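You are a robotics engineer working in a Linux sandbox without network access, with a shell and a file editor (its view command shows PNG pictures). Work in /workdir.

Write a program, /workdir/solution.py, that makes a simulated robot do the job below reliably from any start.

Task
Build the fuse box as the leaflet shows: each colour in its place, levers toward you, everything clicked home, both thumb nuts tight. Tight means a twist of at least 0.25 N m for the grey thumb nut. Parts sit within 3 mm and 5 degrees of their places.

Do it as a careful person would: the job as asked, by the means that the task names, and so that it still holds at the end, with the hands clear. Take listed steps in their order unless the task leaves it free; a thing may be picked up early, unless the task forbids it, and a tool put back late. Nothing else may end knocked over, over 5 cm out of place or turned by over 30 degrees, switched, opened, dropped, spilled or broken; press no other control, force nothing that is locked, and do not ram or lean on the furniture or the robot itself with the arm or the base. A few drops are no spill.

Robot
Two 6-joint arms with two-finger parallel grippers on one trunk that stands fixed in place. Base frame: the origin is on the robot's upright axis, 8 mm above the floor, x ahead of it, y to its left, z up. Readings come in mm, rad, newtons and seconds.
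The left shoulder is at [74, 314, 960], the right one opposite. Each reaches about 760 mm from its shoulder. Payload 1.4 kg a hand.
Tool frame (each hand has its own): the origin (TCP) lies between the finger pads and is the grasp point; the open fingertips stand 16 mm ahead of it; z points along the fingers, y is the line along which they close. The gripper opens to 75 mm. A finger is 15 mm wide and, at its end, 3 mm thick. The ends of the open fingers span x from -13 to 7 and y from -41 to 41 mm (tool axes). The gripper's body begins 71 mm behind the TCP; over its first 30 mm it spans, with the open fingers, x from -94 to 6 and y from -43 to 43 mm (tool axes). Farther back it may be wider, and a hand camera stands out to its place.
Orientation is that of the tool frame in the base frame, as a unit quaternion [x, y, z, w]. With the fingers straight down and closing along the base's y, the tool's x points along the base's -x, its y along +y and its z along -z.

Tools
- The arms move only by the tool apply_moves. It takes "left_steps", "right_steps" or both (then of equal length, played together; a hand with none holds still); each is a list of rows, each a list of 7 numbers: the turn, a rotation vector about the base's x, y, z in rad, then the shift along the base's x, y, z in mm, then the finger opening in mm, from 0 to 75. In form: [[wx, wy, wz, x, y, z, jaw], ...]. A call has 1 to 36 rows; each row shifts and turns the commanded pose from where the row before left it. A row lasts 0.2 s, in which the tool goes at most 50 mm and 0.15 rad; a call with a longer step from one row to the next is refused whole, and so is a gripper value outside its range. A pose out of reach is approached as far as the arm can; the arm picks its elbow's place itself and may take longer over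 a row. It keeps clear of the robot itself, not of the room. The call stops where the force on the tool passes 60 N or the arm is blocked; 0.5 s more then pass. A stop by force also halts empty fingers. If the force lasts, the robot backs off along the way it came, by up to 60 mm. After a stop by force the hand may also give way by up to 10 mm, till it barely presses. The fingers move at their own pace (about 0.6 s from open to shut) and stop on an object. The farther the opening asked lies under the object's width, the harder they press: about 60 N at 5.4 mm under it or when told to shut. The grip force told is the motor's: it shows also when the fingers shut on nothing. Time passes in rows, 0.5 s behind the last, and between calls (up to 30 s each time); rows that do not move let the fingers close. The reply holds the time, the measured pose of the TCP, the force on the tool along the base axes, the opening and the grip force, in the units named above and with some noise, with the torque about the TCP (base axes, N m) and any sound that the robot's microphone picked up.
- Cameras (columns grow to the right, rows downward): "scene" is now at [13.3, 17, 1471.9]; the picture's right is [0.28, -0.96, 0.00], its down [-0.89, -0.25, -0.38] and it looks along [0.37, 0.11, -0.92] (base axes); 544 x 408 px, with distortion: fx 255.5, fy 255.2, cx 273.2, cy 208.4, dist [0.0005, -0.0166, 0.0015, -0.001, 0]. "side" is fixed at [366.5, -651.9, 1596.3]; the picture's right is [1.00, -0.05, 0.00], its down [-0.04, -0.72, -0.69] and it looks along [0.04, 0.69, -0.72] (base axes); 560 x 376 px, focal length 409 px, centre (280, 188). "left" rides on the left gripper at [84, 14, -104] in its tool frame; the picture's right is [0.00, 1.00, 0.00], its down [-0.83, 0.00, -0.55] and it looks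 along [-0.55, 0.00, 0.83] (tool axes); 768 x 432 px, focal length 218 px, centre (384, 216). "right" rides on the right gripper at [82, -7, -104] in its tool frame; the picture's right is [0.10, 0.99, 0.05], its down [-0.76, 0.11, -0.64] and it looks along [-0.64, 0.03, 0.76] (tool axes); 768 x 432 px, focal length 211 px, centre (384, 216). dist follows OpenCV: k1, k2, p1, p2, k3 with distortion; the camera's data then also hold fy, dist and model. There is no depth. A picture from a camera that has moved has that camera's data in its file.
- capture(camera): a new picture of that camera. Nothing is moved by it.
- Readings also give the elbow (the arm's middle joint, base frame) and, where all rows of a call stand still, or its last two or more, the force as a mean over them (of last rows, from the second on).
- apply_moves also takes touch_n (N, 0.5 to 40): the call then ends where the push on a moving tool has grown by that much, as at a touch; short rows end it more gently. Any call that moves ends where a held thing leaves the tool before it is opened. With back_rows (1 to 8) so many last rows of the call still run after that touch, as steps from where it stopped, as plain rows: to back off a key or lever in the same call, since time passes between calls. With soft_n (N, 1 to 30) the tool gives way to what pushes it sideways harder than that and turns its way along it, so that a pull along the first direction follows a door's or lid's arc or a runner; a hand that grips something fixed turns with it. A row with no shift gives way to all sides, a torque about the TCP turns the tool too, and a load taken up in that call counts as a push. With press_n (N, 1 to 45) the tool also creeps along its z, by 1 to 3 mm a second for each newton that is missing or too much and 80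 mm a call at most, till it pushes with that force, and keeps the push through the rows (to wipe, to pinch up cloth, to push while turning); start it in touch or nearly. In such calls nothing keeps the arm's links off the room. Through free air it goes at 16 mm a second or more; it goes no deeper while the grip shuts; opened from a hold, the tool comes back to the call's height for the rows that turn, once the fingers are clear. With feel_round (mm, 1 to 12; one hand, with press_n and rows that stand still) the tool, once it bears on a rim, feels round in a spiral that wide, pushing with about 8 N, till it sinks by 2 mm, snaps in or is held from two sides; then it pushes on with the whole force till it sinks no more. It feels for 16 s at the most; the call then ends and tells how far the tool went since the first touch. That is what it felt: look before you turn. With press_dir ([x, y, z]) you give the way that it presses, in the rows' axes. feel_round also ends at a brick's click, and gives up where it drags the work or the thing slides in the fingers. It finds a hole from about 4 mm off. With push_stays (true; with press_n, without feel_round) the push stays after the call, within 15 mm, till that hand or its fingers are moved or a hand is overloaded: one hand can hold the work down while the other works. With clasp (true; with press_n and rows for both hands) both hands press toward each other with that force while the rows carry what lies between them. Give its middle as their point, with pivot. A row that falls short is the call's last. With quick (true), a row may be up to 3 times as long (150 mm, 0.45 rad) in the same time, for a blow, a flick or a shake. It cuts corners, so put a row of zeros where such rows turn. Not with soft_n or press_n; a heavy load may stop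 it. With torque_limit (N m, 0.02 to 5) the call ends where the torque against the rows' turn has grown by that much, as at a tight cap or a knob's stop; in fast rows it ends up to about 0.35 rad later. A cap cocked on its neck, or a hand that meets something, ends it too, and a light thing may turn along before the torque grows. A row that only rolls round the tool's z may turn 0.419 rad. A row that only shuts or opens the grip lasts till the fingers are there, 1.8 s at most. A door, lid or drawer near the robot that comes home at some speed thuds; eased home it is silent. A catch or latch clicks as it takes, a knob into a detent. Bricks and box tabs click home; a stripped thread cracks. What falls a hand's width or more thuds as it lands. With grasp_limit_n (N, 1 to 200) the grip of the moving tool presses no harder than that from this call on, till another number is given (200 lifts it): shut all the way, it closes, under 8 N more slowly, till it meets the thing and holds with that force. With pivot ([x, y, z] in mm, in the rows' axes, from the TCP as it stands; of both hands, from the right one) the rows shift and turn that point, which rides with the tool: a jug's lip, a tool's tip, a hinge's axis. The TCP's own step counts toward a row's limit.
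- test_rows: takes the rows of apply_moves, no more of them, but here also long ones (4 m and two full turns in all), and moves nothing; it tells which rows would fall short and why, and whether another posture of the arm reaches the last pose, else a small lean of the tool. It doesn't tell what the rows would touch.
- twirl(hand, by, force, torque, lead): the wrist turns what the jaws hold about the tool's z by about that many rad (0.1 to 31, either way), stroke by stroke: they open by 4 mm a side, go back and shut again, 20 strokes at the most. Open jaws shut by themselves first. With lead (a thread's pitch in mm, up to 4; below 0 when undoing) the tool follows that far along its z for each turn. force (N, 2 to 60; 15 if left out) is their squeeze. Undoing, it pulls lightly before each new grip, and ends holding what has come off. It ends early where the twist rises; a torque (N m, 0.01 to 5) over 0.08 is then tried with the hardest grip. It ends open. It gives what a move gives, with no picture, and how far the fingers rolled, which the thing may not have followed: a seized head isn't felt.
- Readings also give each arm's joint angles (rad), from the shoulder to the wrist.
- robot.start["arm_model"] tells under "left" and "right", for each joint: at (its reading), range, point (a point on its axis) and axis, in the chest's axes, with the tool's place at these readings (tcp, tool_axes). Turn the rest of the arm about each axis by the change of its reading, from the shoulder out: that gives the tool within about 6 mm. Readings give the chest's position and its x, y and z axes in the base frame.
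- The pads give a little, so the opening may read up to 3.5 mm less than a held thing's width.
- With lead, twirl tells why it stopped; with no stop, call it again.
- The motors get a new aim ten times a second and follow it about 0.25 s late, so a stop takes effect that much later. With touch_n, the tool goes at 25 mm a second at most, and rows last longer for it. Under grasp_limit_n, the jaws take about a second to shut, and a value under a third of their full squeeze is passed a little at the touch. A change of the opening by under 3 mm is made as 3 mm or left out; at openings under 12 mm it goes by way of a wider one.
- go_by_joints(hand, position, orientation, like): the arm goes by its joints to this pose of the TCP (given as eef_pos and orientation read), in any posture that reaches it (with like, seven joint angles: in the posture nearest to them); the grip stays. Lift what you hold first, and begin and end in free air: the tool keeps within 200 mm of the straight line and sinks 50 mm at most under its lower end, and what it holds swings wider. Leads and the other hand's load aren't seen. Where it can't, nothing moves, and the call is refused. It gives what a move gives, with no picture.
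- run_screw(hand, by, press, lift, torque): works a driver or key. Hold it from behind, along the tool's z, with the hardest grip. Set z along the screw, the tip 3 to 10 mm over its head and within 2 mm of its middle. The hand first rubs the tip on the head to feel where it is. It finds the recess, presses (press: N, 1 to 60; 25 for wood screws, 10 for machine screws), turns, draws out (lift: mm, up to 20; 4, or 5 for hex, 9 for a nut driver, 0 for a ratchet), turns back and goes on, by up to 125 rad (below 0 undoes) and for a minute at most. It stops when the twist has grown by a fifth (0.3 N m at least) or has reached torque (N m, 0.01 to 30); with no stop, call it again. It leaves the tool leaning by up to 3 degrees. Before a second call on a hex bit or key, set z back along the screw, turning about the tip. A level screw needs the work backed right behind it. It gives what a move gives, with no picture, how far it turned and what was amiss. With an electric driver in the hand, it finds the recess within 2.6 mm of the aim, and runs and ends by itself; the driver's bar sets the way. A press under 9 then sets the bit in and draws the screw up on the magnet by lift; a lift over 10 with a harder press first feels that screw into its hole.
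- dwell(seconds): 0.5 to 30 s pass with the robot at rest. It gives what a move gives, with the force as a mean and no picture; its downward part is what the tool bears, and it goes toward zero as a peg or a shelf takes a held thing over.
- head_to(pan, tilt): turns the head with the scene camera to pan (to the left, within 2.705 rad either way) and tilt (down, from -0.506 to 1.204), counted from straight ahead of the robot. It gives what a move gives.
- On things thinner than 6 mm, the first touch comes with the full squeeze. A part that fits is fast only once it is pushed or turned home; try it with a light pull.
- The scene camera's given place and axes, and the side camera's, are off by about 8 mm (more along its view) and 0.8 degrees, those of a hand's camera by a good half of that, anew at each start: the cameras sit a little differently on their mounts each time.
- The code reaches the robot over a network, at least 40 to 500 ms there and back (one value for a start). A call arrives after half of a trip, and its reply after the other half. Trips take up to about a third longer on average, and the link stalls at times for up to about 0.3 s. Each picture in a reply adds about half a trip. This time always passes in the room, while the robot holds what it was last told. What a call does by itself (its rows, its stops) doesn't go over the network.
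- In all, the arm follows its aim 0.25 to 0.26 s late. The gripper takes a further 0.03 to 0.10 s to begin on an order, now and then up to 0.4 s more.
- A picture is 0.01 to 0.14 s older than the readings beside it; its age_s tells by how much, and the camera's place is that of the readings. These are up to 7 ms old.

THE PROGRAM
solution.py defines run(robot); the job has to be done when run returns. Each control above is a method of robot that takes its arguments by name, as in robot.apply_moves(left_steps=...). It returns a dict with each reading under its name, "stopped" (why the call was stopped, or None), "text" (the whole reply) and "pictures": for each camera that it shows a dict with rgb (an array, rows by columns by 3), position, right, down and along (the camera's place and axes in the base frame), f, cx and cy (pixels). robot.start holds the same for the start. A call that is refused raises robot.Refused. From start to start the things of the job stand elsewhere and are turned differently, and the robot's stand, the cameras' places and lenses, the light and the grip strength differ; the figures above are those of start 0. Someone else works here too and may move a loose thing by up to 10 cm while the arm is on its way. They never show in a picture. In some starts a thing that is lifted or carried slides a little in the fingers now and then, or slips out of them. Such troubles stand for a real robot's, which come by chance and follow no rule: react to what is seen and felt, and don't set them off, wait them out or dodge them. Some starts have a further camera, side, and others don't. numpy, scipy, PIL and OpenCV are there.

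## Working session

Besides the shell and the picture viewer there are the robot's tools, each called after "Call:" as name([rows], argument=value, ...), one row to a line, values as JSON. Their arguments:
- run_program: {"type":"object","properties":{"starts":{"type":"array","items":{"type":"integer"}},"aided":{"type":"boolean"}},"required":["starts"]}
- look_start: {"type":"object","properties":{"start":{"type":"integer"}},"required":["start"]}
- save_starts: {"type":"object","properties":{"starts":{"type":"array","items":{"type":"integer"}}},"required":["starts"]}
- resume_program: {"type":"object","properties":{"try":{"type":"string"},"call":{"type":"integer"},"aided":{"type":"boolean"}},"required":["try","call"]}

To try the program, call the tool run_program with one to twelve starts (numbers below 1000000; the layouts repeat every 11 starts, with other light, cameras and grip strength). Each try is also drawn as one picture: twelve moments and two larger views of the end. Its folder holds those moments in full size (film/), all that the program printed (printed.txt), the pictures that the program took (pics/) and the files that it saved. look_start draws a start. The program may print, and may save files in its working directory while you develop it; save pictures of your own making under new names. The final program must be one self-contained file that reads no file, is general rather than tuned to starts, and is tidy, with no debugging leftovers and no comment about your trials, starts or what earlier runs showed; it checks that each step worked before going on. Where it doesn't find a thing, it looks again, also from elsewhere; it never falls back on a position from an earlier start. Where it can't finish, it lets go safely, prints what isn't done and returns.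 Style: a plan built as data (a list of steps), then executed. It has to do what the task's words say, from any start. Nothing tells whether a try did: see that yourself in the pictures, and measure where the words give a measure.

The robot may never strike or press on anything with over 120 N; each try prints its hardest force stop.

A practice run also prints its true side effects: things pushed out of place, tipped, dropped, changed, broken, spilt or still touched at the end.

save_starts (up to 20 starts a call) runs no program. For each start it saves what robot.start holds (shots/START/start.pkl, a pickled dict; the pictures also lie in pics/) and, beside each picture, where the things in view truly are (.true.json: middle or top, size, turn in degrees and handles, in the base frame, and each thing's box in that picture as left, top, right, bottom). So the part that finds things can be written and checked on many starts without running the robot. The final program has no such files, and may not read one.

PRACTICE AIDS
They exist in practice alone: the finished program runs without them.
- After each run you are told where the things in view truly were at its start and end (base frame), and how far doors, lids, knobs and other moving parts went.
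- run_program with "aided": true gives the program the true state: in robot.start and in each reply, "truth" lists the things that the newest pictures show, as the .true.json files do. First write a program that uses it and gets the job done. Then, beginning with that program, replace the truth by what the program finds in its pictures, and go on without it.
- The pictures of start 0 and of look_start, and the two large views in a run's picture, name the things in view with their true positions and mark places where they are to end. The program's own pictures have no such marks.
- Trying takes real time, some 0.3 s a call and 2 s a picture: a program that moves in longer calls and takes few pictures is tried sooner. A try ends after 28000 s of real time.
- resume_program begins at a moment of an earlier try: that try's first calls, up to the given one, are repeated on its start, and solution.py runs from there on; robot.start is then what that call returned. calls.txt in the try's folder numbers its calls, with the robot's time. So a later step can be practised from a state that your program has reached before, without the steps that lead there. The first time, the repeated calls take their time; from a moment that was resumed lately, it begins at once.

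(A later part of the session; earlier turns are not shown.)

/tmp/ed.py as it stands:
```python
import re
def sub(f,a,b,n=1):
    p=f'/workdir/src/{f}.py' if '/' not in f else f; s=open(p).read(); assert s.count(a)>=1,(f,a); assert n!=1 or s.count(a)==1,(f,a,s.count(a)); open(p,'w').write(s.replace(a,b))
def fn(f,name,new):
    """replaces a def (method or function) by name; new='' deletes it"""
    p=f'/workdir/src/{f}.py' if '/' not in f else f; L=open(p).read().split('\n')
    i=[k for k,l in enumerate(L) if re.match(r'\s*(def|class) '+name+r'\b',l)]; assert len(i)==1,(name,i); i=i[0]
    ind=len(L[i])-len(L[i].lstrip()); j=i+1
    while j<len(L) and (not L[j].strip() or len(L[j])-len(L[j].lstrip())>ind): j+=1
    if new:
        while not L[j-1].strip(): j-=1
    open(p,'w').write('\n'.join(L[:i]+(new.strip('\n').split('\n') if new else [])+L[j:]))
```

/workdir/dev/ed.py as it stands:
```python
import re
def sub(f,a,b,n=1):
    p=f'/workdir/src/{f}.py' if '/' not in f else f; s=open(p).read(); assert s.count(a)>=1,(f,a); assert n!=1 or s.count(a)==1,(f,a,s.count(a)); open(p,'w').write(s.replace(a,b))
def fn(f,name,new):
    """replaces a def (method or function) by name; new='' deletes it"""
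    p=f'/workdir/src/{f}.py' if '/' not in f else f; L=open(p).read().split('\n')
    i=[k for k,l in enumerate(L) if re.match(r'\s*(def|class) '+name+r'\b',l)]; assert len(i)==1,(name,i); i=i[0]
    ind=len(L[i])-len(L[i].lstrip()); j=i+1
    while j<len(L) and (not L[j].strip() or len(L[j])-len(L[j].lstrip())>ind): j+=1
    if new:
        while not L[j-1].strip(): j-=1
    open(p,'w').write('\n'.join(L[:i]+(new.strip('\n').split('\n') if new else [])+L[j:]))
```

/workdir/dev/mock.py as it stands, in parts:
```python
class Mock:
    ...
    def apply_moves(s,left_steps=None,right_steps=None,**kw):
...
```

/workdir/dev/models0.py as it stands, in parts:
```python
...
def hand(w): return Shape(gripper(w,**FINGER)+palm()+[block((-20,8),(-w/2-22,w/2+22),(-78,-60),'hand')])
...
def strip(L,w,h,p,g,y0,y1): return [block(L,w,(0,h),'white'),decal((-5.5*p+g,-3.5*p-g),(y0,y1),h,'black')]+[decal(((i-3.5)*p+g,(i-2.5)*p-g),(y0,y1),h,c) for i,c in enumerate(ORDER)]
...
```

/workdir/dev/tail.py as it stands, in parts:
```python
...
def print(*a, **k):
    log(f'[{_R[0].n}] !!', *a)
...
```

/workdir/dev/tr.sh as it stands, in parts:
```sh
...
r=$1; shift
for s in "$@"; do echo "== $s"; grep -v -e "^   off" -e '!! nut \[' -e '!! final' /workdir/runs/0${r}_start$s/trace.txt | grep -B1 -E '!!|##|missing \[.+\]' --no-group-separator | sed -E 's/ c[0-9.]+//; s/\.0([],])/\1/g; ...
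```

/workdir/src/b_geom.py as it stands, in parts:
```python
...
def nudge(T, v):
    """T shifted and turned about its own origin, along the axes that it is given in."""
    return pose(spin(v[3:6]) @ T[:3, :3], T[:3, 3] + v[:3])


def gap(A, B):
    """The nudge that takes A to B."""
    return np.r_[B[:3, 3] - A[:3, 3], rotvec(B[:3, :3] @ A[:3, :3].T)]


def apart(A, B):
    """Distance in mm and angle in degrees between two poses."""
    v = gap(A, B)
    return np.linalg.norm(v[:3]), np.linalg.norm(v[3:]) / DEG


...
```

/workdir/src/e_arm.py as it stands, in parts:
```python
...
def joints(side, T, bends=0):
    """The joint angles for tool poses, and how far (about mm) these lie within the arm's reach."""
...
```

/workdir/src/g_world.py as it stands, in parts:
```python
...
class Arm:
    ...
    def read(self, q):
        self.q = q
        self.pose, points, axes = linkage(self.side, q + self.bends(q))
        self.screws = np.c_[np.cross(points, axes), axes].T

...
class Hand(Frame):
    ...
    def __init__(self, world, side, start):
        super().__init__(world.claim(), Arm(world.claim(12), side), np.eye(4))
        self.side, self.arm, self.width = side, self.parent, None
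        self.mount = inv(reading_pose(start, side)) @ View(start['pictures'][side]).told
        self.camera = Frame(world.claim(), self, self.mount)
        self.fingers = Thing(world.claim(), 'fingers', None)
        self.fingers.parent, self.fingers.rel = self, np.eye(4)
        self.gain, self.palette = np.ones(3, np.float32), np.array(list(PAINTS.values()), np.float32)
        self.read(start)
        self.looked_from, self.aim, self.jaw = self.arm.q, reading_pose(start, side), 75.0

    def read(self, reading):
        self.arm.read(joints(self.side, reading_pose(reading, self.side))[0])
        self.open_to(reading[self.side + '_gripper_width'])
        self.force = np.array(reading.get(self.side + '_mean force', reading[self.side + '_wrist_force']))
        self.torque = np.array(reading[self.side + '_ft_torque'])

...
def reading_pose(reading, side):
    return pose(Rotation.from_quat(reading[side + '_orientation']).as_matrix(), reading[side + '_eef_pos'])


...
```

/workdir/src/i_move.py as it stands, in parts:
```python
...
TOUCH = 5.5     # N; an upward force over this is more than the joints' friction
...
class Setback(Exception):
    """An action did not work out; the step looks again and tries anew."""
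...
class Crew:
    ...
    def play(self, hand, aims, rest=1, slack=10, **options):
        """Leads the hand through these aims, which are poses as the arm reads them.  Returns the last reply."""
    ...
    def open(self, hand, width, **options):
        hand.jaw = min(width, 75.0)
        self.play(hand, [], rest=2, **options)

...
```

```bash
cd /workdir && ./q "
np.set_printoptions(precision=1,suppress=True,linewidth=200)
for st in (23,24,25,27,28,29,31):
    R=pickle.load(open(f'/tmp/res{st}.pkl','rb'))
    print('==',st)
    for h in SIDES:
        X=[r for r in R if r[1]==h and abs(r[3][2])<5]; G=np.array([r[2][:3] for r in X])
        print(h,[np.median(c,0).round(1).tolist() for c in np.array_split(G,6)],'p99',np.percentile(np.linalg.norm(G,axis=1),99).round(1))
    print([(r[0],r[1][0],r[2][:3].round().astype(int).tolist(),r[3].round().astype(int).tolist()) for r in R if np.linalg.norm(r[2][:3])>9+2.5*abs(r[3][2])][:5])
" | sed 's/, /,/g'
```

```text
== 23
left [[-0.7,-0.0,0.5],[0.8,0.0,-0.4],[-0.1,-0.4,0.7],[-1.1,-0.3,2.3],[-1.0,-1.0,2.1],[0.6,0.1,-0.9]] p99 6.5
right [[-0.6,-0.0,-0.5],[-0.9,0.6,-1.1],[0.1,-0.7,-1.6],[0.2,-1.0,-0.8],[0.6,0.4,0.7],[9.6,21.9,23.8]] p99 57.3
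[(200,'l',[18,7,10],[5,2,4]),(1224,'r',[10,22,22],[4,4,-1]),(1225,'r',[10,22,22],[3,3,-1]),(1226,'r',[10,23,25],[-5,-5,0]),(1228,'r',[10,23,25],[-6,-7,1])]
== 24
left [[-0.2,-1.5,1.8],[-1.2,-2.1,5.5],[-5.3,0.8,11.8],[-5.3,1.4,14.7],[-0.4,0.3,-0.8],[-3.3,0.2,0.7]] p99 20.2
right [[0.1,0.1,-0.0],[-0.9,-1.1,0.0],[-2.4,-0.9,1.8],[-1.6,-0.6,3.1],[0.4,21.7,37.8],[1.1,31.6,50.9]] p99 63.9
[(604,'l',[-3,-1,9],[0,0,0]),(609,'l',[-4,-1,10],[-3,2,0]),(621,'l',[-4,-1,10],[1,0,-1]),(622,'l',[-3,0,10],[-3,2,-1]),(627,'l',[-3,-1,11],[2,-1,0])]
== 25
left [[-0.4,0.6,0.2],[0.2,-0.2,1.6],[0.5,-0.4,0.5],[2.3,-1.7,5.9],[2.1,-1.0,5.6],[0.4,-0.6,6.0]] p99 17.5
right [[-0.3,0.3,-0.1],[-0.6,0.1,0.4],[-1.3,-0.3,-0.0],[-1.0,-1.0,0.6],[0.2,-0.9,1.8],[0.5,-2.2,0.7]] p99 9.5
[(315,'r',[13,6,4],[3,3,0]),(487,'l',[13,-6,24],[-4,3,7]),(803,'l',[6,-8,19],[-3,3,3]),(812,'l',[17,-16,36],[-6,3,13]),(815,'l',[10,-10,20],[-2,2,4])]
== 27
left [[-0.2,-0.6,0.3],[-0.7,-0.8,-0.5],[-0.5,-0.2,0.3],[0.7,1.3,1.3],[0.6,1.6,1.4],[0.5,1.3,1.0]] p99 16.6
right [[-0.1,0.1,1.2],[1.4,-0.4,3.4],[0.8,-0.5,4.2],[0.3,-0.7,5.2],[-0.2,0.1,5.3],[-0.5,1.0,5.5]] p99 7.8
[(331,'l',[317,22,126],[3,-1,1]),(390,'l',[9,-8,12],[-2,0,3]),(400,'l',[14,-6,15],[7,-1,2]),(792,'l',[0,-6,8],[1,-2,0]),(1009,'l',[-1,-1,38],[2,-1,0])]
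== 28
left [[0.3,0.0,1.2],[-0.5,0.1,2.8],[-0.7,0.6,5.0],[-1.8,2.2,6.7],[-4.2,0.7,4.6],[-4.2,0.4,3.3]] p99 9.7
right [[0.5,0.1,1.3],[0.0,0.3,0.7],[0.2,-0.6,0.4],[-0.1,-0.9,1.1],[2.1,-2.8,3.6],[4.4,-2.6,6.1]] p99 10.4
[(585,'l',[5,1,10],[-5,-2,0]),(864,'l',[-7,-1,7],[-7,1,0]),(1010,'l',[-8,1,9],[-1,1,-1]),(1287,'r',[4,-2,9],[-7,-1,0])]
== 29
left [[-0.2,0.1,0.5],[-0.1,-0.0,0.1],[-0.1,0.5,-0.2],[0.7,1.2,-0.5],[0.9,0.2,-0.6],[0.1,-0.9,-0.6]] p99 4.1
right [[-0.2,0.2,1.1],[-0.9,0.4,2.0],[-0.9,1.2,2.2],[-0.5,1.8,1.9],[-0.6,2.7,3.8],[-6.7,29.1,34.4]] p99 47.0
[(1325,'r',[-3,16,18],[0,0,0]),(1326,'r',[-3,16,18],[-1,0,0]),(1327,'r',[-4,17,18],[3,1,-1]),(1329,'r',[-4,17,18],[-5,-3,0]),(1330,'r',[-3,16,21],[1,0,4])]
== 31
left [[0.7,-0.1,1.5],[1.9,-1.5,4.7],[8.5,20.6,31.6],[0.0,0.6,1.7],[-0.4,1.3,2.1],[0.3,-0.1,0.0]] p99 41.8
right [[-0.1,-0.1,-0.8],[-0.4,-0.6,-0.9],[0.1,-0.5,-1.9],[0.3,-2.0,-1.1],[1.2,-3.5,-0.5],[2.1,-2.9,0.7]] p99 27.1
[(241,'l',[12,4,10],[4,1,3]),(506,'l',[1,-2,9],[1,-1,0]),(647,'l',[10,20,30],[2,-1,1]),(648,'l',[9,20,32],[-1,0,-1]),(650,'l',[9,19,32],[-1,0,1])]
```

```bash
cd /workdir && ./q "
np.set_printoptions(precision=1,suppress=True,linewidth=200)
for st,a,b in ((29,1320,1327),(31,644,650),(23,1220,1225)):
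    R=pickle.load(open(f'/tmp/res{st}.pkl','rb')); D={e['n']:e for e in loadlog(19,st)}
    for r in R:
        if a<=r[0]<=b: e=D[r[0]]; rows=np.array(e['kw'][r[1]+'_steps']); print(st,r[0],r[1][0],len(rows),rows[:,3:6].sum(0).round(),r[2][:3],np.degrees(r[2][3:]),r[3].round(),np.round(e['r'][r[1]+'_eef_pos']),np.delete(e['r'][r[1]+'_joint angles'],2))
R=pickle.load(open(f'/tmp/res24.pkl','rb'))
im=np.full((400,1400,3),255,np.uint8)
for r in R:
    if r[1]=='left' and r[0]<700:
        for k,c in enumerate([(0,0,255),(0,160,0),(255,0,0)]): cv2.circle(im,(2*r[0],int(250-12*r[2][k])),2,c,-1)
        cv2.line(im,(2*r[0],399),(2*r[0],int(399-2*r[3][2])),(0,0,0))
cv2.line(im,(0,250),(1400,250),(0,0,0))
for n in range(0,700,50): cv2.putText(im,str(n),(2*n,12),0,.4,(0,0,0))
cv2.imwrite('v/a.png',im)
" | sed -E 's/ +/ /g; s/\. / /g'
```

```text
29 1320 l 3 [-0 0 0.] [ 3.1 -1.1 -0.1] [-0.2 -0.8 3.4] [ 7 -4 2.] [528 121 835.] [0.4 1 0.9 1 1.7 0.5]
29 1321 l 2 [ 0 -0 -0.] [ 3 -0.6 -0 ] [ 0.2 -0.5 1.2] [12 -4 2.] [528 121 835.] [0.4 1 0.9 1.1 1.7 0.5]
29 1322 l 2 [0 0 0.] [ 3.2 -0.1 -0.5] [ 0.2 -0.5 1.3] [ 0 0 -0.] [529 122 834.] [0.4 1 0.9 1.1 1.7 0.5]
29 1323 l 4 [-0 0 20.] [ 1.2 -0.4 -1.1] [ 0.3 -0.4 0.6] [-3 0 -1.] [526 121 854.] [0.4 1 0.8 1.1 1.7 0.5]
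29 1324 l 20 [-272 398 116.] [ 0 -0.8 -0 ] [0.2 0.1 0.6] [-0 0 -1.] [254 519 971.] [-0.8 0.2 1.6 1.3 1.6 0.1]
29 1325 r 5 [-3 12 13.] [-2.7 16 18.2] [5.1 1.2 0.1] [-0 0 -0.] [422 -74 836.] [0.3 0.8 1.4 1 1.3 1.1]
29 1326 r 2 [0 0 0.] [-2.7 16 18.2] [5.1 1.2 0.1] [-1 -0 -0.] [422 -74 836.] [0.3 0.8 1.4 1 1.3 1.1]
29 1327 r 5 [ 2 -12 -0.] [-3.6 16.5 18.1] [5.2 1.2 0 ] [ 3 1 -1.] [424 -85 836.] [0.4 0.8 1.4 1 1.4 1.1]
31 644 l 3 [-0 -0 3.] [ 1.5 -1.4 4.7] [-0.3 -0.1 0.3] [ 3 0 -2.] [503 441 803.] [-0.1 0.9 1.3 0.9 1.8 -1.5]
31 645 l 3 [-0 -0 16.] [ 2 -2.6 4.6] [-0.4 -0 0.1] [ 3 0 -2.] [503 439 819.] [-0.1 0.9 1.3 1 1.8 -1.5]
31 647 l 15 [ -22 -256 73.] [10.2 19.7 30.2] [-1.1 -1 0.4] [ 2 -1 1.] [490 206 918.] [ 0.4 0.9 0.8 1.5 1.8 -1 ]
31 648 l 5 [-10 -20 -30.] [ 9.3 19.5 32 ] [-1.1 -1.1 0.4] [-1 0 -1.] [479 186 889.] [ 0.4 0.9 0.9 1.5 1.8 -1 ]
31 650 l 2 [ 1 0 -4.] [ 8.8 19.5 32.3] [-0.8 -1 0 ] [-1 0 1.] [479 186 886.] [ 0.4 0.9 0.9 1.4 1.8 -1 ]
23 1220 l 2 [ 0 0 -0.] [ 1.2 -0.7 -0.9] [-0.1 -0.1 2.6] [-2 0 1.] [496 356 832.] [-0.2 0.8 1.3 1.1 1.7 1.4]
23 1221 l 2 [0 0 0.] [ 0.8 -0.9 0.2] [-0 -0.1 1.1] [-1 -1 -0.] [496 355 833.] [-0.2 0.8 1.3 1.1 1.7 1.4]
23 1222 l 4 [-0 -0 20.] [ 0.5 -1.6 -1.7] [-0 -0 0.8] [ 0 -0 -1.] [495 355 851.] [-0.2 0.8 1.3 1.1 1.7 1.4]
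23 1223 l 13 [-261 167 119.] [-0.5 1.2 -1.5] [ 0.1 -0.2 0.7] [3 3 1.] [233 525 971.] [-0.9 0.2 1.6 1.3 1.6 0 ]
23 1224 r 6 [ 4 18 20.] [ 9.6 21.5 22.4] [ 6.4 -1.4 0.4] [ 4 4 -1.] [416 142 852.] [0.8 0.9 1.1 0.8 1.5 1.8]
23 1225 r 2 [0 0 0.] [ 9.6 21.5 22.4] [ 6.4 -1.4 0.4] [ 3 3 -1.] [416 142 852.] [0.8 0.9 1.1 0.8 1.5 1.8]
```

View /workdir/v/a.png

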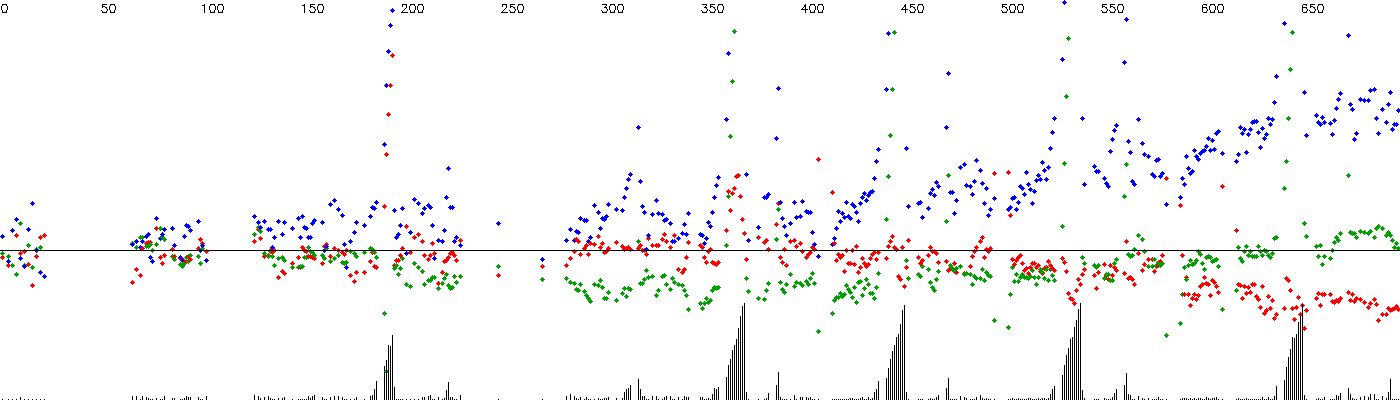

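```bash
cd /workdir && ./q "
ims=[]
for st in (24,28):
  R=pickle.load(open(f'/tmp/res{st}.pkl','rb')); D={e['n']:e for e in loadlog(19,st)}
  for mode in (0,1):
    if st==24 and mode==0: continue
    im=np.full((260,1400,3),255,np.uint8)
    for r in R:
        if r[1]=='left' and r[0]<1400 and abs(r[3][2])<4:
            T=reading_pose(D[r[0]]['r'],'left'); dq=np.degrees(joints('left',T)[0]-joints('left',nudge(T,-r[2]))[0])
            for k,c in enumerate([(0,0,255),(0,160,0),(255,0,0),(0,200,200),(200,0,200),(90,90,90)][:3+3*mode]): cv2.circle(im,(r[0],int(130-(40*dq[k] if mode else 10*r[2][k]))),1,c,-1)
    cv2.line(im,(0,130),(1400,130),(0,0,0)); ims.append(im)
    for n in range(0,1400,100): cv2.putText(im,str(n),(n,12),0,.4,(0,0,0))
cv2.imwrite('v/a.png',np.vstack(ims))
"
```

```text
(no output)
```

View /workdir/v/a.png

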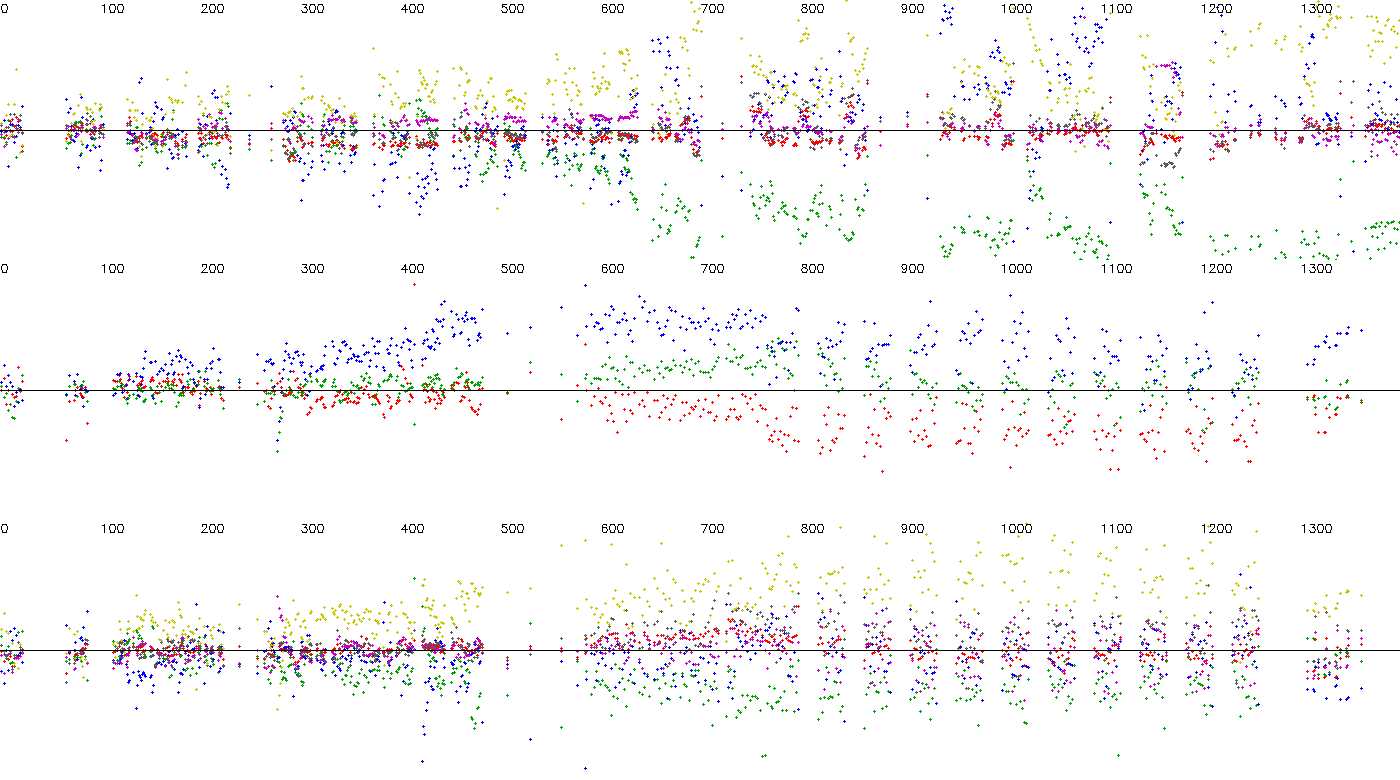

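```bash
cd /workdir && python3 - <<'E'
exec(open('dev/ed.py').read())
fn('i_move','play','''    def play(self, hand, aims, rest=1, slack=14, **options):
        """Leads the hand through these aims, which are poses as the arm reads them."""
        aims = [hand.aim, *aims]
        aims += aims[-1:] * rest
        rows = [[*np.roll(gap(A, B), 3).tolist(), float(hand.jaw)] for A, B in zip(aims, aims[1:])]
        for first in range(0, len(rows), 36):
            hand.aim = aims[min(first + 36, len(rows))]
            self.send(hand, rows[first:first + 36], **options)
            if apart(hand.reached, hand.aim)[0] > slack + 2.5 * abs(hand.force[2]):
                self.send(hand, [[0] * 6 + rows[-1][6:]] * 3)
                hand.aim = hand.reached
                raise Setback(f'the {hand.side} arm fell short')
        if np.linalg.norm(hand.force) < TOUCH:      # the robot's own sum of all rows drifts
            hand.aim = nudge(hand.aim, 0.15 * gap(hand.aim, hand.reached))

    def send(self, hand, rows, **options):
        reply = self.robot.apply_moves(**{hand.side + '_steps': rows}, **options)
        self.snaps += any(word in reply['text'].partition('heard')[2] for word in ('snap', 'click'))
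        for each in self.hands:
            each.read(reply)
            if reply['stopped']:
                each.aim = each.reached
        if reply['stopped']:
            raise Setback(reply['stopped'].partition(';')[0])
''')
sub('g_world','''        self.arm.read(joints(self.side, reading_pose(reading, self.side))[0])
''','''        self.reached = reading_pose(reading, self.side)
        self.arm.read(joints(self.side, self.reached)[0])
''')
sub('g_world','self.arm.q, reading_pose(start, side), 75.0','self.arm.q, self.reached, 75.0')
E
cat > dev/nuts.py <<'E'
import sys,re
for st in sys.argv[2:]:
    print('\n==',st,end='')
    for l in open(f'/workdir/runs/0{sys.argv[1]}_start{st}/trace.txt'):
        l=l.replace('np.float64','').strip()
        if '!! nut [' in l:
            v=re.findall(r'\[([^\]]*)\]',l); print(f" {float(v[3].split(',')[2]):.1f}/{round(100*float(v[1].split()[2]))}"+('S' if 'stopped' in l else ''),end='')
        elif '!! final' in l: print(' F',' '.join(str(round(100*float(x))) for x in re.findall(r'\(([-0-9.]+)\)',l)),end=';')
        elif ' nut' in l and 'cover' not in l: print('\n'+l[:75],end='')
E
python3 dev/nuts.py 19 23 24 29 | cut -c1-700
```

```text
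== 23
[772] nut pick c1.7 l at[0,0,12] yy z[0.5,0.0,-0.9] sk0 lean30
[786] nut lay c3.0 [350.0,0.0]
[857] nut drag c12.9 l from[123.0,118.0,6.0] by[-120.0,-0.0,0.0] at[4.0,10.
[1066] nut pick c1.6 l at[0,0,12] yy z[0.0,0.0,-1.0] sk0 lean0
[1077] nut fit c0.0 17.0/3 17.1/6 17.5/6 18.0/5 18.5/2 19.0/7 19.4/7 19.8/3 20.2/1 20.7/4 21.2/1 21.7/-4S F 0 2 -1 7 3 2 3 7; 21.8/5 22.1/7 22.4/-10S F 15 18 20 24 25 28 45 65;
[1225] !! nut: the right arm fell short 22.8/-10S F 19 24 27 28 29 28 31 29 32 32 45 34 35 37 29 37 35 37 33 40 41 44;
[1272] !! nut: the right arm fell short 22.9/44 F 29 39 42 42;
[1311] nut drag c13.9 l from[34.0,115.0,6.0] by[-200.0,-0.0,0.0] at[3.0,-9.
[1321] !! nut: the nut is not where it was
[1347] !! nut: no way to bring it is found
[1355] !! nut: no way to bring it is found
[1363] !! nut: no way to bring it is found
[1371] !! nut: no way to bring it is found
[1379] !! nut: no way to bring it is found
## failed nut 1379
== 24
[1069] nut drag c13.9 l from[110.0,142.0,6.0] by[20.0,-0.0,0.0] at[0.0,0.0,
[1079] nut drag c14.1 l from[128.0,143.0,6.0] by[-20.0,0.0,0.0] at[7.0,8.0,
[1088] nut drag c13.9 l from[117.0,140.0,6.0] by[-0.0,20.0,0.0] at[4.0,0.0,
[1101] nut drag c14.9 l from[132.0,145.0,6.0] by[-40.0,0.0,0.0] at[3.0,10.0
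[1304] nut pick c2.2 l at[0,0,12] yy z[0.5,0.0,-0.9] sk0 lean30
[1316] nut fit c0.0
[1353] !! nut: the left arm fell short 14.6/6 15.0/4 15.4/5 15.9/6 16.4/4 16.8/6 17.4/6 17.8/-7S F 4 4 1 4 7 6 5 4; 18.1/4 18.3/4 18.7/5 19.2/6 19.7/6 20.1/11 20.5/7 20.9/6 21.4/-8S F 11 22 34 42 48;
[1495] !! nut: the right arm fell short 21.4/-17S F 17 15 19 22 28 25 24 31 38 28 26 28 27 28 28 29 29 24 38 28 37 43 36 31 38 37 42 43;
[1550] !! nut: the right arm fell short 21.4/-1S F 16 35 39 33 33 42 43;
[1583] !! nut: the right arm fell short 21.8/10
[1603] !! nut: the nut has come off
[1620] nut drag c12.9 r from[133.0,146.0,6.0] by[40.0,-0.0,0.0] at[10.0,-3.
[1632] nut pick c12.4 r at[0,0,19] yy z[0.7,0.0,-0.7] sk0 lean45
[1647] nut lay c0.0 [310.0,0.0]
[1656] nut pick c1.6 l at[0,0,12] yy z[0.0,0.0,-1.0] sk0 lean0
[1667] nut fit c0.0
[1798] nut lay c3.3 [310.0,1.0]
[1809] !! nut: the nut does not go into its place
## failed nut 1809
[1809] nut pick c2.2 l at[0,0,12] yy z[-0.3,0.0,-1.0] sk0 lean15
[1820] nut fit c0.0
[1841] !! nut: the nut is not home
[1841] nut pick c2.4 l at[0,0,12] yy z[-0.5,0.0,-0.9] sk0 lean30
[1851] !! nut: the fingers shut to 0.0 mm, not 26.6 mm
[1851] !! nut: no way to bring it is found
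[1904] nut pick c5.5 l at[0,0,12] yy z[0.5,0.0,-0.9] sk0 lean30
[1917] nut fit c0.0
[1937] !! nut: the nut is not home
[1937] nut pick c2.7 l at[0,0,12] yy z[0.5,0.0,-0.9] sk0 lean30
[1945] !! nut: the fingers do not get round the nut
[1945] nut pick c3.8 r at[0,0,12] yy z[0.7,0.0,-0.7] sk0 lean45
[1962] nut fit c0.0
[1984] !! nut: the nut is not home
## failed nut 1984
== 29
[1173] nut pick c2.4 l at[0,0,11] yy z[0.5,0.0,-0.9] sk0 lean30
[1184] nut fit c0.0 16.2/0 16.5/5 17.3/5 17.8/4 18.3/2 18.7/3 19.2/3 19.7/6 20.0/6 20.6/4 21.0/3 21.5/-9S F 16 18 15 24 24 24 23 25 23 31 29 18 28 26 32 30 34 34 33 36 39 36 32 37 38 38 40 36 42 50;
[1326] !! nut: the right arm fell short 21.6/-16S F 18 46 45;
[1353] !! nut: the right arm fell short 21.5/35 F 20 42 50;
[1382] nut pick c5.8 l at[0,0,18] yy z[-0.7,0.0,-0.7] sk0 lean45
[1395] nut fit c0.0 15.1/7 15.3/9 15.6/7 15.9/10 16.1/1 16.4/6 16.5/5 16.8/0 17.2/-6 17.3/13 17.6/4 17.9/1 18.1/0 18.4/2 18.6/-1 18.9/7 19.1/37 F 9 13 26 18 4 14 24 17 18 17 21 25 25 33 32 33 32 38 42 42;
```

```bash
cd /workdir && grep -h -A1 " drag " runs/019_start{23,25,27,31,24,29}/trace.txt --no-group-separator | grep -v nut | sed -E 's/ c[0-9.]+//; s/\.0([],])/\1/g' | cut -c1-100; ./q "
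L=loadlog(19,25); calls(L,195,205,'residual')
" | sed -E 's/, /,/g' | cut -c1-140
```

```text
[190] switch drag l from[-418,117,13] by[0,-80,0] at[-18,-35,38] lean16
[194] !! switch: the switch is another way round
[194] switch drag l from[-423,113,14] by[0,-80,0] at[18,35,38] lean16
[204] !! switch: the switch is not where it was
[752] brown busbar drag l from[-160,211,-10] by[0,20,0] at[21,-5,7] lean28
[762] brown busbar pick l at[27,7,-7] yx z[0,-0.8,0.6] sk0 lean34
[195] switch drag l from[-399,166,15] by[0,-140,0] at[18,-25,34] lean45
[205] !! switch: the switch is not where it was
[1175] brown busbar drag l from[-57,157,-0] by[-180,-0,0] at[-54,6,6] lean42
[1187] brown busbar drag l from[-239,157,-0] by[-0,-140,0] at[-66,5,-0] lean32
[1197] brown busbar pick l at[-67,4,2] yz z[-0,-1,0] sk0 lean0
[1257] blue busbar drag r from[-15,221,-8] by[-160,-0,0] at[61,4,4] lean45
[1267] blue busbar drag l from[-182,219,-8] by[-200,-0,0] at[-58,4,4] lean45
[1279] blue busbar drag l from[-383,218,-8] by[-120,-0,0] at[64,4,4] lean45
[1289] blue busbar drag l from[-504,218,-8] by[-0,-200,0] at[45,4,2] lean49
[1299] !! blue busbar: the blue busbar is not where it was
[1307] blue busbar drag l from[-504,217,-11] by[-0,-200,0] at[45,4,2] lean49
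[1317] blue busbar pick l at[-50,-4,2] yz z[0,1,0] sk0 lean0
[235] switch drag l from[-350,157,14] by[0,-20,0] at[18,31,37] lean20
[245] switch pick l at[15,38,21] yz z[-0.9,-0.5,0] sk0 lean30
[1146] blue busbar drag l from[44,208,-4] by[-200,0,0] at[24,6,6] lean36
[1157] blue busbar drag l from[-154,210,-8] by[-200,0,0] at[-48,4,7] lean32
[1167] blue busbar drag l from[-352,214,-8] by[-140,0,0] at[-66,4,7] lean38
[1177] blue busbar drag l from[-492,219,-8] by[0,-120,0] at[-65,5,12] lean40
[1187] blue busbar pick l at[68,-5,2] yz z[-0.3,1,0] sk0 lean15
195 l 2 [0.0,0.0,0.0]  -> [455.6,-78.8,814.4] F [-4,4,0] w 0.0 
196 l 32 [271.8,374.0,13.4]  -> [724.3,296.7,829.5] F [-5,0,2] w 0.0 
197 cap l [740,267,760] y110 t90 [743,776] base 0.00
198 l 3 [9.7,2.9,-12.3]  -> [735.4,299.6,816.1] F [-5,-1,0] w 0.0 
199 cap l [740,267,760] y110 t90 [743,776] base 0.00
200 l 2 [1.8,1.5,-3.1]  -> [737.5,300.2,812.5] F [-7,-1,2] w 0.0 
201 l 27 [-149.4,28.5,-20.5]  -> [588.0,327.1,790.3] F [4,0,-3] w 0.0 
202 l 6 [10.4,-1.6,16.4]  -> [598.4,327.1,806.7] F [0,-1,-1] w 0.0 
203 l 4 [-0.0,-0.0,16.0]  -> [599.0,327.6,822.3] F [1,0,-2] w 0.0 
204 cap l [717,311,755] y97 t95 [732,779] base 0.00
205 l 8 [7.4,-9.8,77.2]  -> [606.5,317.0,903.5] F [-4,-2,0] w 14.8 
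```

```bash
cd /workdir && ./q "
L=loadlog(19,24); calls(L,1088,1110)
L2=loadlog(19,23)
it=[(cap(L,n),'nut') for n in (1093,1100,1105,1109)]+[(cap(L2,n),'nut') for n in (1316,)]
ims=[]
for LL,ns in ((L,(1093,1100,1105,1109)),(L2,(1316,1320,1322,1324))):
    for n in ns:
        e=cap(LL,n); im=np.ascontiguousarray(cv2.resize(decode(e['r']['pictures'][e['kw']['camera']])['rgb'][20:200,294:474],None,fx=1.6,fy=1.6)[::-1,::-1]); cv2.putText(im,str(e['n']),(3,14),0,.5,(255,0,0),1); ims.append(im)
sheet(ims,4,'a')
" | sed -E 's/, /,/g' | cut -c1-100
```

```text
1088 l 2 [0.0,0.0,0.0]  -> [614.8,57.9,807.6] F [3,-1,-1] w 0.0 
1089 l 8 [-6.8,-2.5,-0.8]  -> [608.5,57.2,805.8] F [6,-2,-1] w 0.0 
1090 cap l  base 0.52
1091 l 3 [-0.6,-2.0,-11.9]  -> [608.6,55.2,796.7] F [-2,1,1] w 0.0 
1092 cap l  base 0.43
1093 l 2 [1.6,-3.4,-6.3]  -> [610.1,51.0,791.8] F [-4,0,2] w 0.0 
1094 l 2 [0.1,0.3,-1.4]  -> [611.1,50.9,791.0] F [-3,1,1] w 0.0 
1095 l 2 [-0.6,0.3,-0.9]  -> [609.1,51.4,788.0] F [-5,2,1] w 0.0 
1096 l 2 [0.7,0.0,1.1]  -> [610.3,51.0,789.3] F [-4,1,0] w 0.0 
1097 l 10 [14.6,15.1,-8.0]  -> [625.4,66.1,782.3] F [-7,2,1] w 0.0 
1098 l 5 [3.3,-7.6,11.3]  -> [628.5,58.8,790.2] F [0,1,-1] w 0.0 
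1099 l 4 [-0.1,0.0,16.1]  -> [627.9,59.6,806.1] F [5,-2,-1] w 0.0 
1100 cap l  base 0.45
1101 l 2 [0.0,0.0,0.0]  -> [627.9,59.6,806.1] F [5,-2,-1] w 0.0 
1102 l 10 [-3.8,-18.2,30.0]  -> [625.1,40.9,838.5] F [-9,1,1] w 0.0 
1103 cap l  base 0.41
1104 l 7 [0.5,0.5,-40.7]  -> [624.7,42.1,797.9] F [2,-1,0] w 0.0 
1105 cap l  base 0.47
1106 l 13 [-11.9,48.8,-20.9]  -> [613.5,89.4,776.0] F [8,-1,-2] w 0.0 
1107 l 6 [3.7,-9.0,16.1]  -> [614.8,81.8,789.9] F [0,0,-1] w 0.0 
1108 l 4 [-0.1,0.0,16.1]  -> [615.6,81.5,806.0] F [0,1,-2] w 0.0 
1109 cap l  base 0.41
1110 l 21 [-369.8,451.5,165.5]  -> [246.9,532.2,974.9] F [2,3,1] w 0.0 
```

View /workdir/v/a.png

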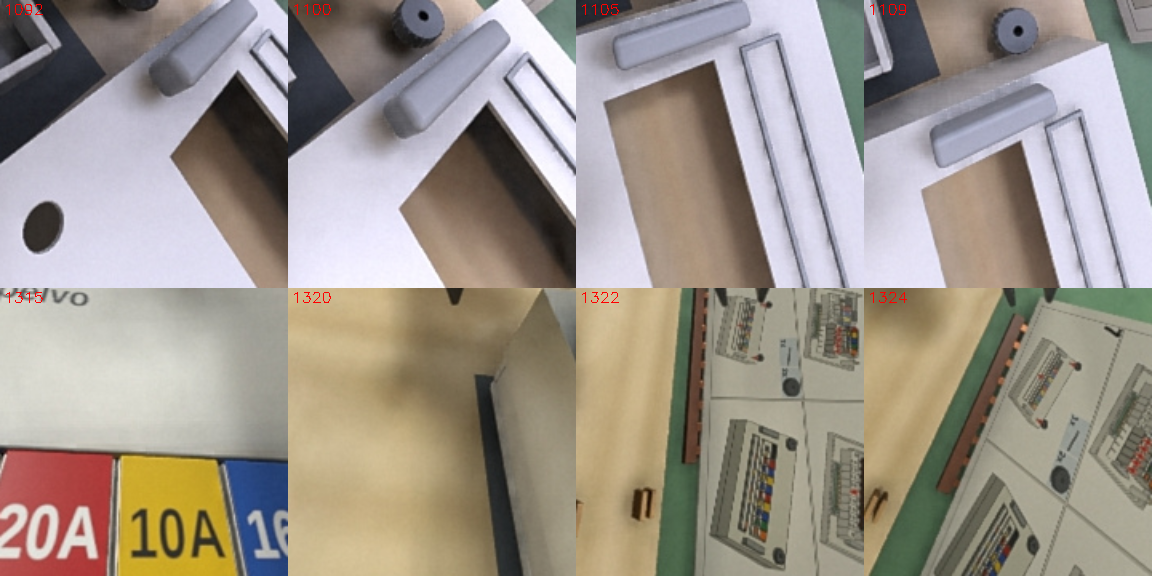

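```bash
cd /workdir && for s in 22 26 30 32; do ls runs/019_start$s/pics | wc -l; done; grep switch runs/019_start25/trace.txt | sed -n 3,10p | cut -c1-100; ./q "
L=loadlog(19,25); tcalls(L,267,317,'residual',('earth',(0,EARTH_Y,23.3)))
" | cut -c1-260
```

```text
46
46
46
46
[213] switch pick c16.0 l at[15,-32,21] yz z[-0.7,0.7,0.0] sk0 lean50
[226] !! switch: the fingers do not get round the switch
[226] switch pick c17.3 l at[15,-39,21] yz z[-0.7,0.7,0.0] sk0 lean50
[243] switch lay c0.0 [276.0,-236.0]
[254] switch pick c5.7 r at[0,0,56] yy z[-0.9,0.0,-0.5] sk0 lean30
[267] switch fit c0.0
[317] !! switch: the right arm fell short
[317] switch pick c2.5 l at[0,0,50] yx z[0.0,0.5,-0.9] sk0 lean30
 | [185,214,57]F[0,0,-1]
268 capr est[-62.1,-3.7,62.8][-0.8,-2.1,-0.9] 174/0.43 true[-58.7,-1.0,62.8] y-101 t2 b0.47 | [193,-488,-87]F[-1,0,2]
270 capl est[-61.6,-3.5,62.7][-0.8,-2.1,-0.9] 176/0.32 true[-58.7,-1.1,62.8] y-101 t2 b0.46
271 capr est[-62.0,-3.7,62.8][-0.8,-2.0,-0.8] 175/0.43 true[-58.7,-1.0,62.8] y-101 t2 b0.48
272 capl est[-61.9,-3.7,62.8][-0.8,-1.9,-0.8] 180/0.31 true[-58.7,-1.0,62.8] y-101 t2 b0.45
273 capr est[-61.9,-3.7,62.8][-0.8,-2.0,-0.8] 177/0.43 true[-58.7,-1.0,62.8] y-101 t2 b0.47 | [0,0,-4]F[0,0,-1] | [0,0,-4]F[-1,0,-1] | [0,0,-4]F[0,0,-1] | [0,0,-4]F[-1,0,-1] | [0,0,-4]F[1,0,0] | [0,0,-4]F[0,0,0] | [0,0,-2]F[2,0,2] | [0,0,-2]F[-2,-2,3] | [0,0,-
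286 capl est[-65.9,-0.1,42.2][0.3,-2.3,-1.6] 171/0.34 true[-65.2,2.3,42.8] y-100 t0 b0.41
287 capr est[-66.0,0.3,41.2][0.8,-2.0,-1.9] 129/0.31 true[-65.2,2.2,42.8] y-100 t0 b0.47 | [-199,487,86]F[2,2,0] | [-3,-7,-11]F[-4,-3,11] | [-4,-7,-11]F[-6,-3,16] | [-5,-7,-11]F[-2,-2,20] | [-4,-7,-10]F[-5,-4,25] | [-5,-8,-10]F[-6,-3,26] | [-6,-7,-9]F[-4,-2,30
301 capr b0.48 | [0,0,0]F[1,1,-1] w0.0 | [3,12,13]F[0,-1,1]
304 capr b0.46 | [1,-1,-8]F[3,2,0] | [2,1,3]F[-6,-4,0] | [-1,0,-1]F[2,1,0] | [0,0,-11]F[0,0,2] | [0,0,-4]F[0,0,2] | [0,0,-4]F[1,2,8] | [-5,1,-7]F[-2,0,13] | [-8,2,-8]F[-2,0,20] | [-8,2,-7]F[-5,-1,23] | [-10,2,-8]F[-1,2,5] | [-8,3,-7]F[3,3,0] | [25,-16,32]F[-3,
```

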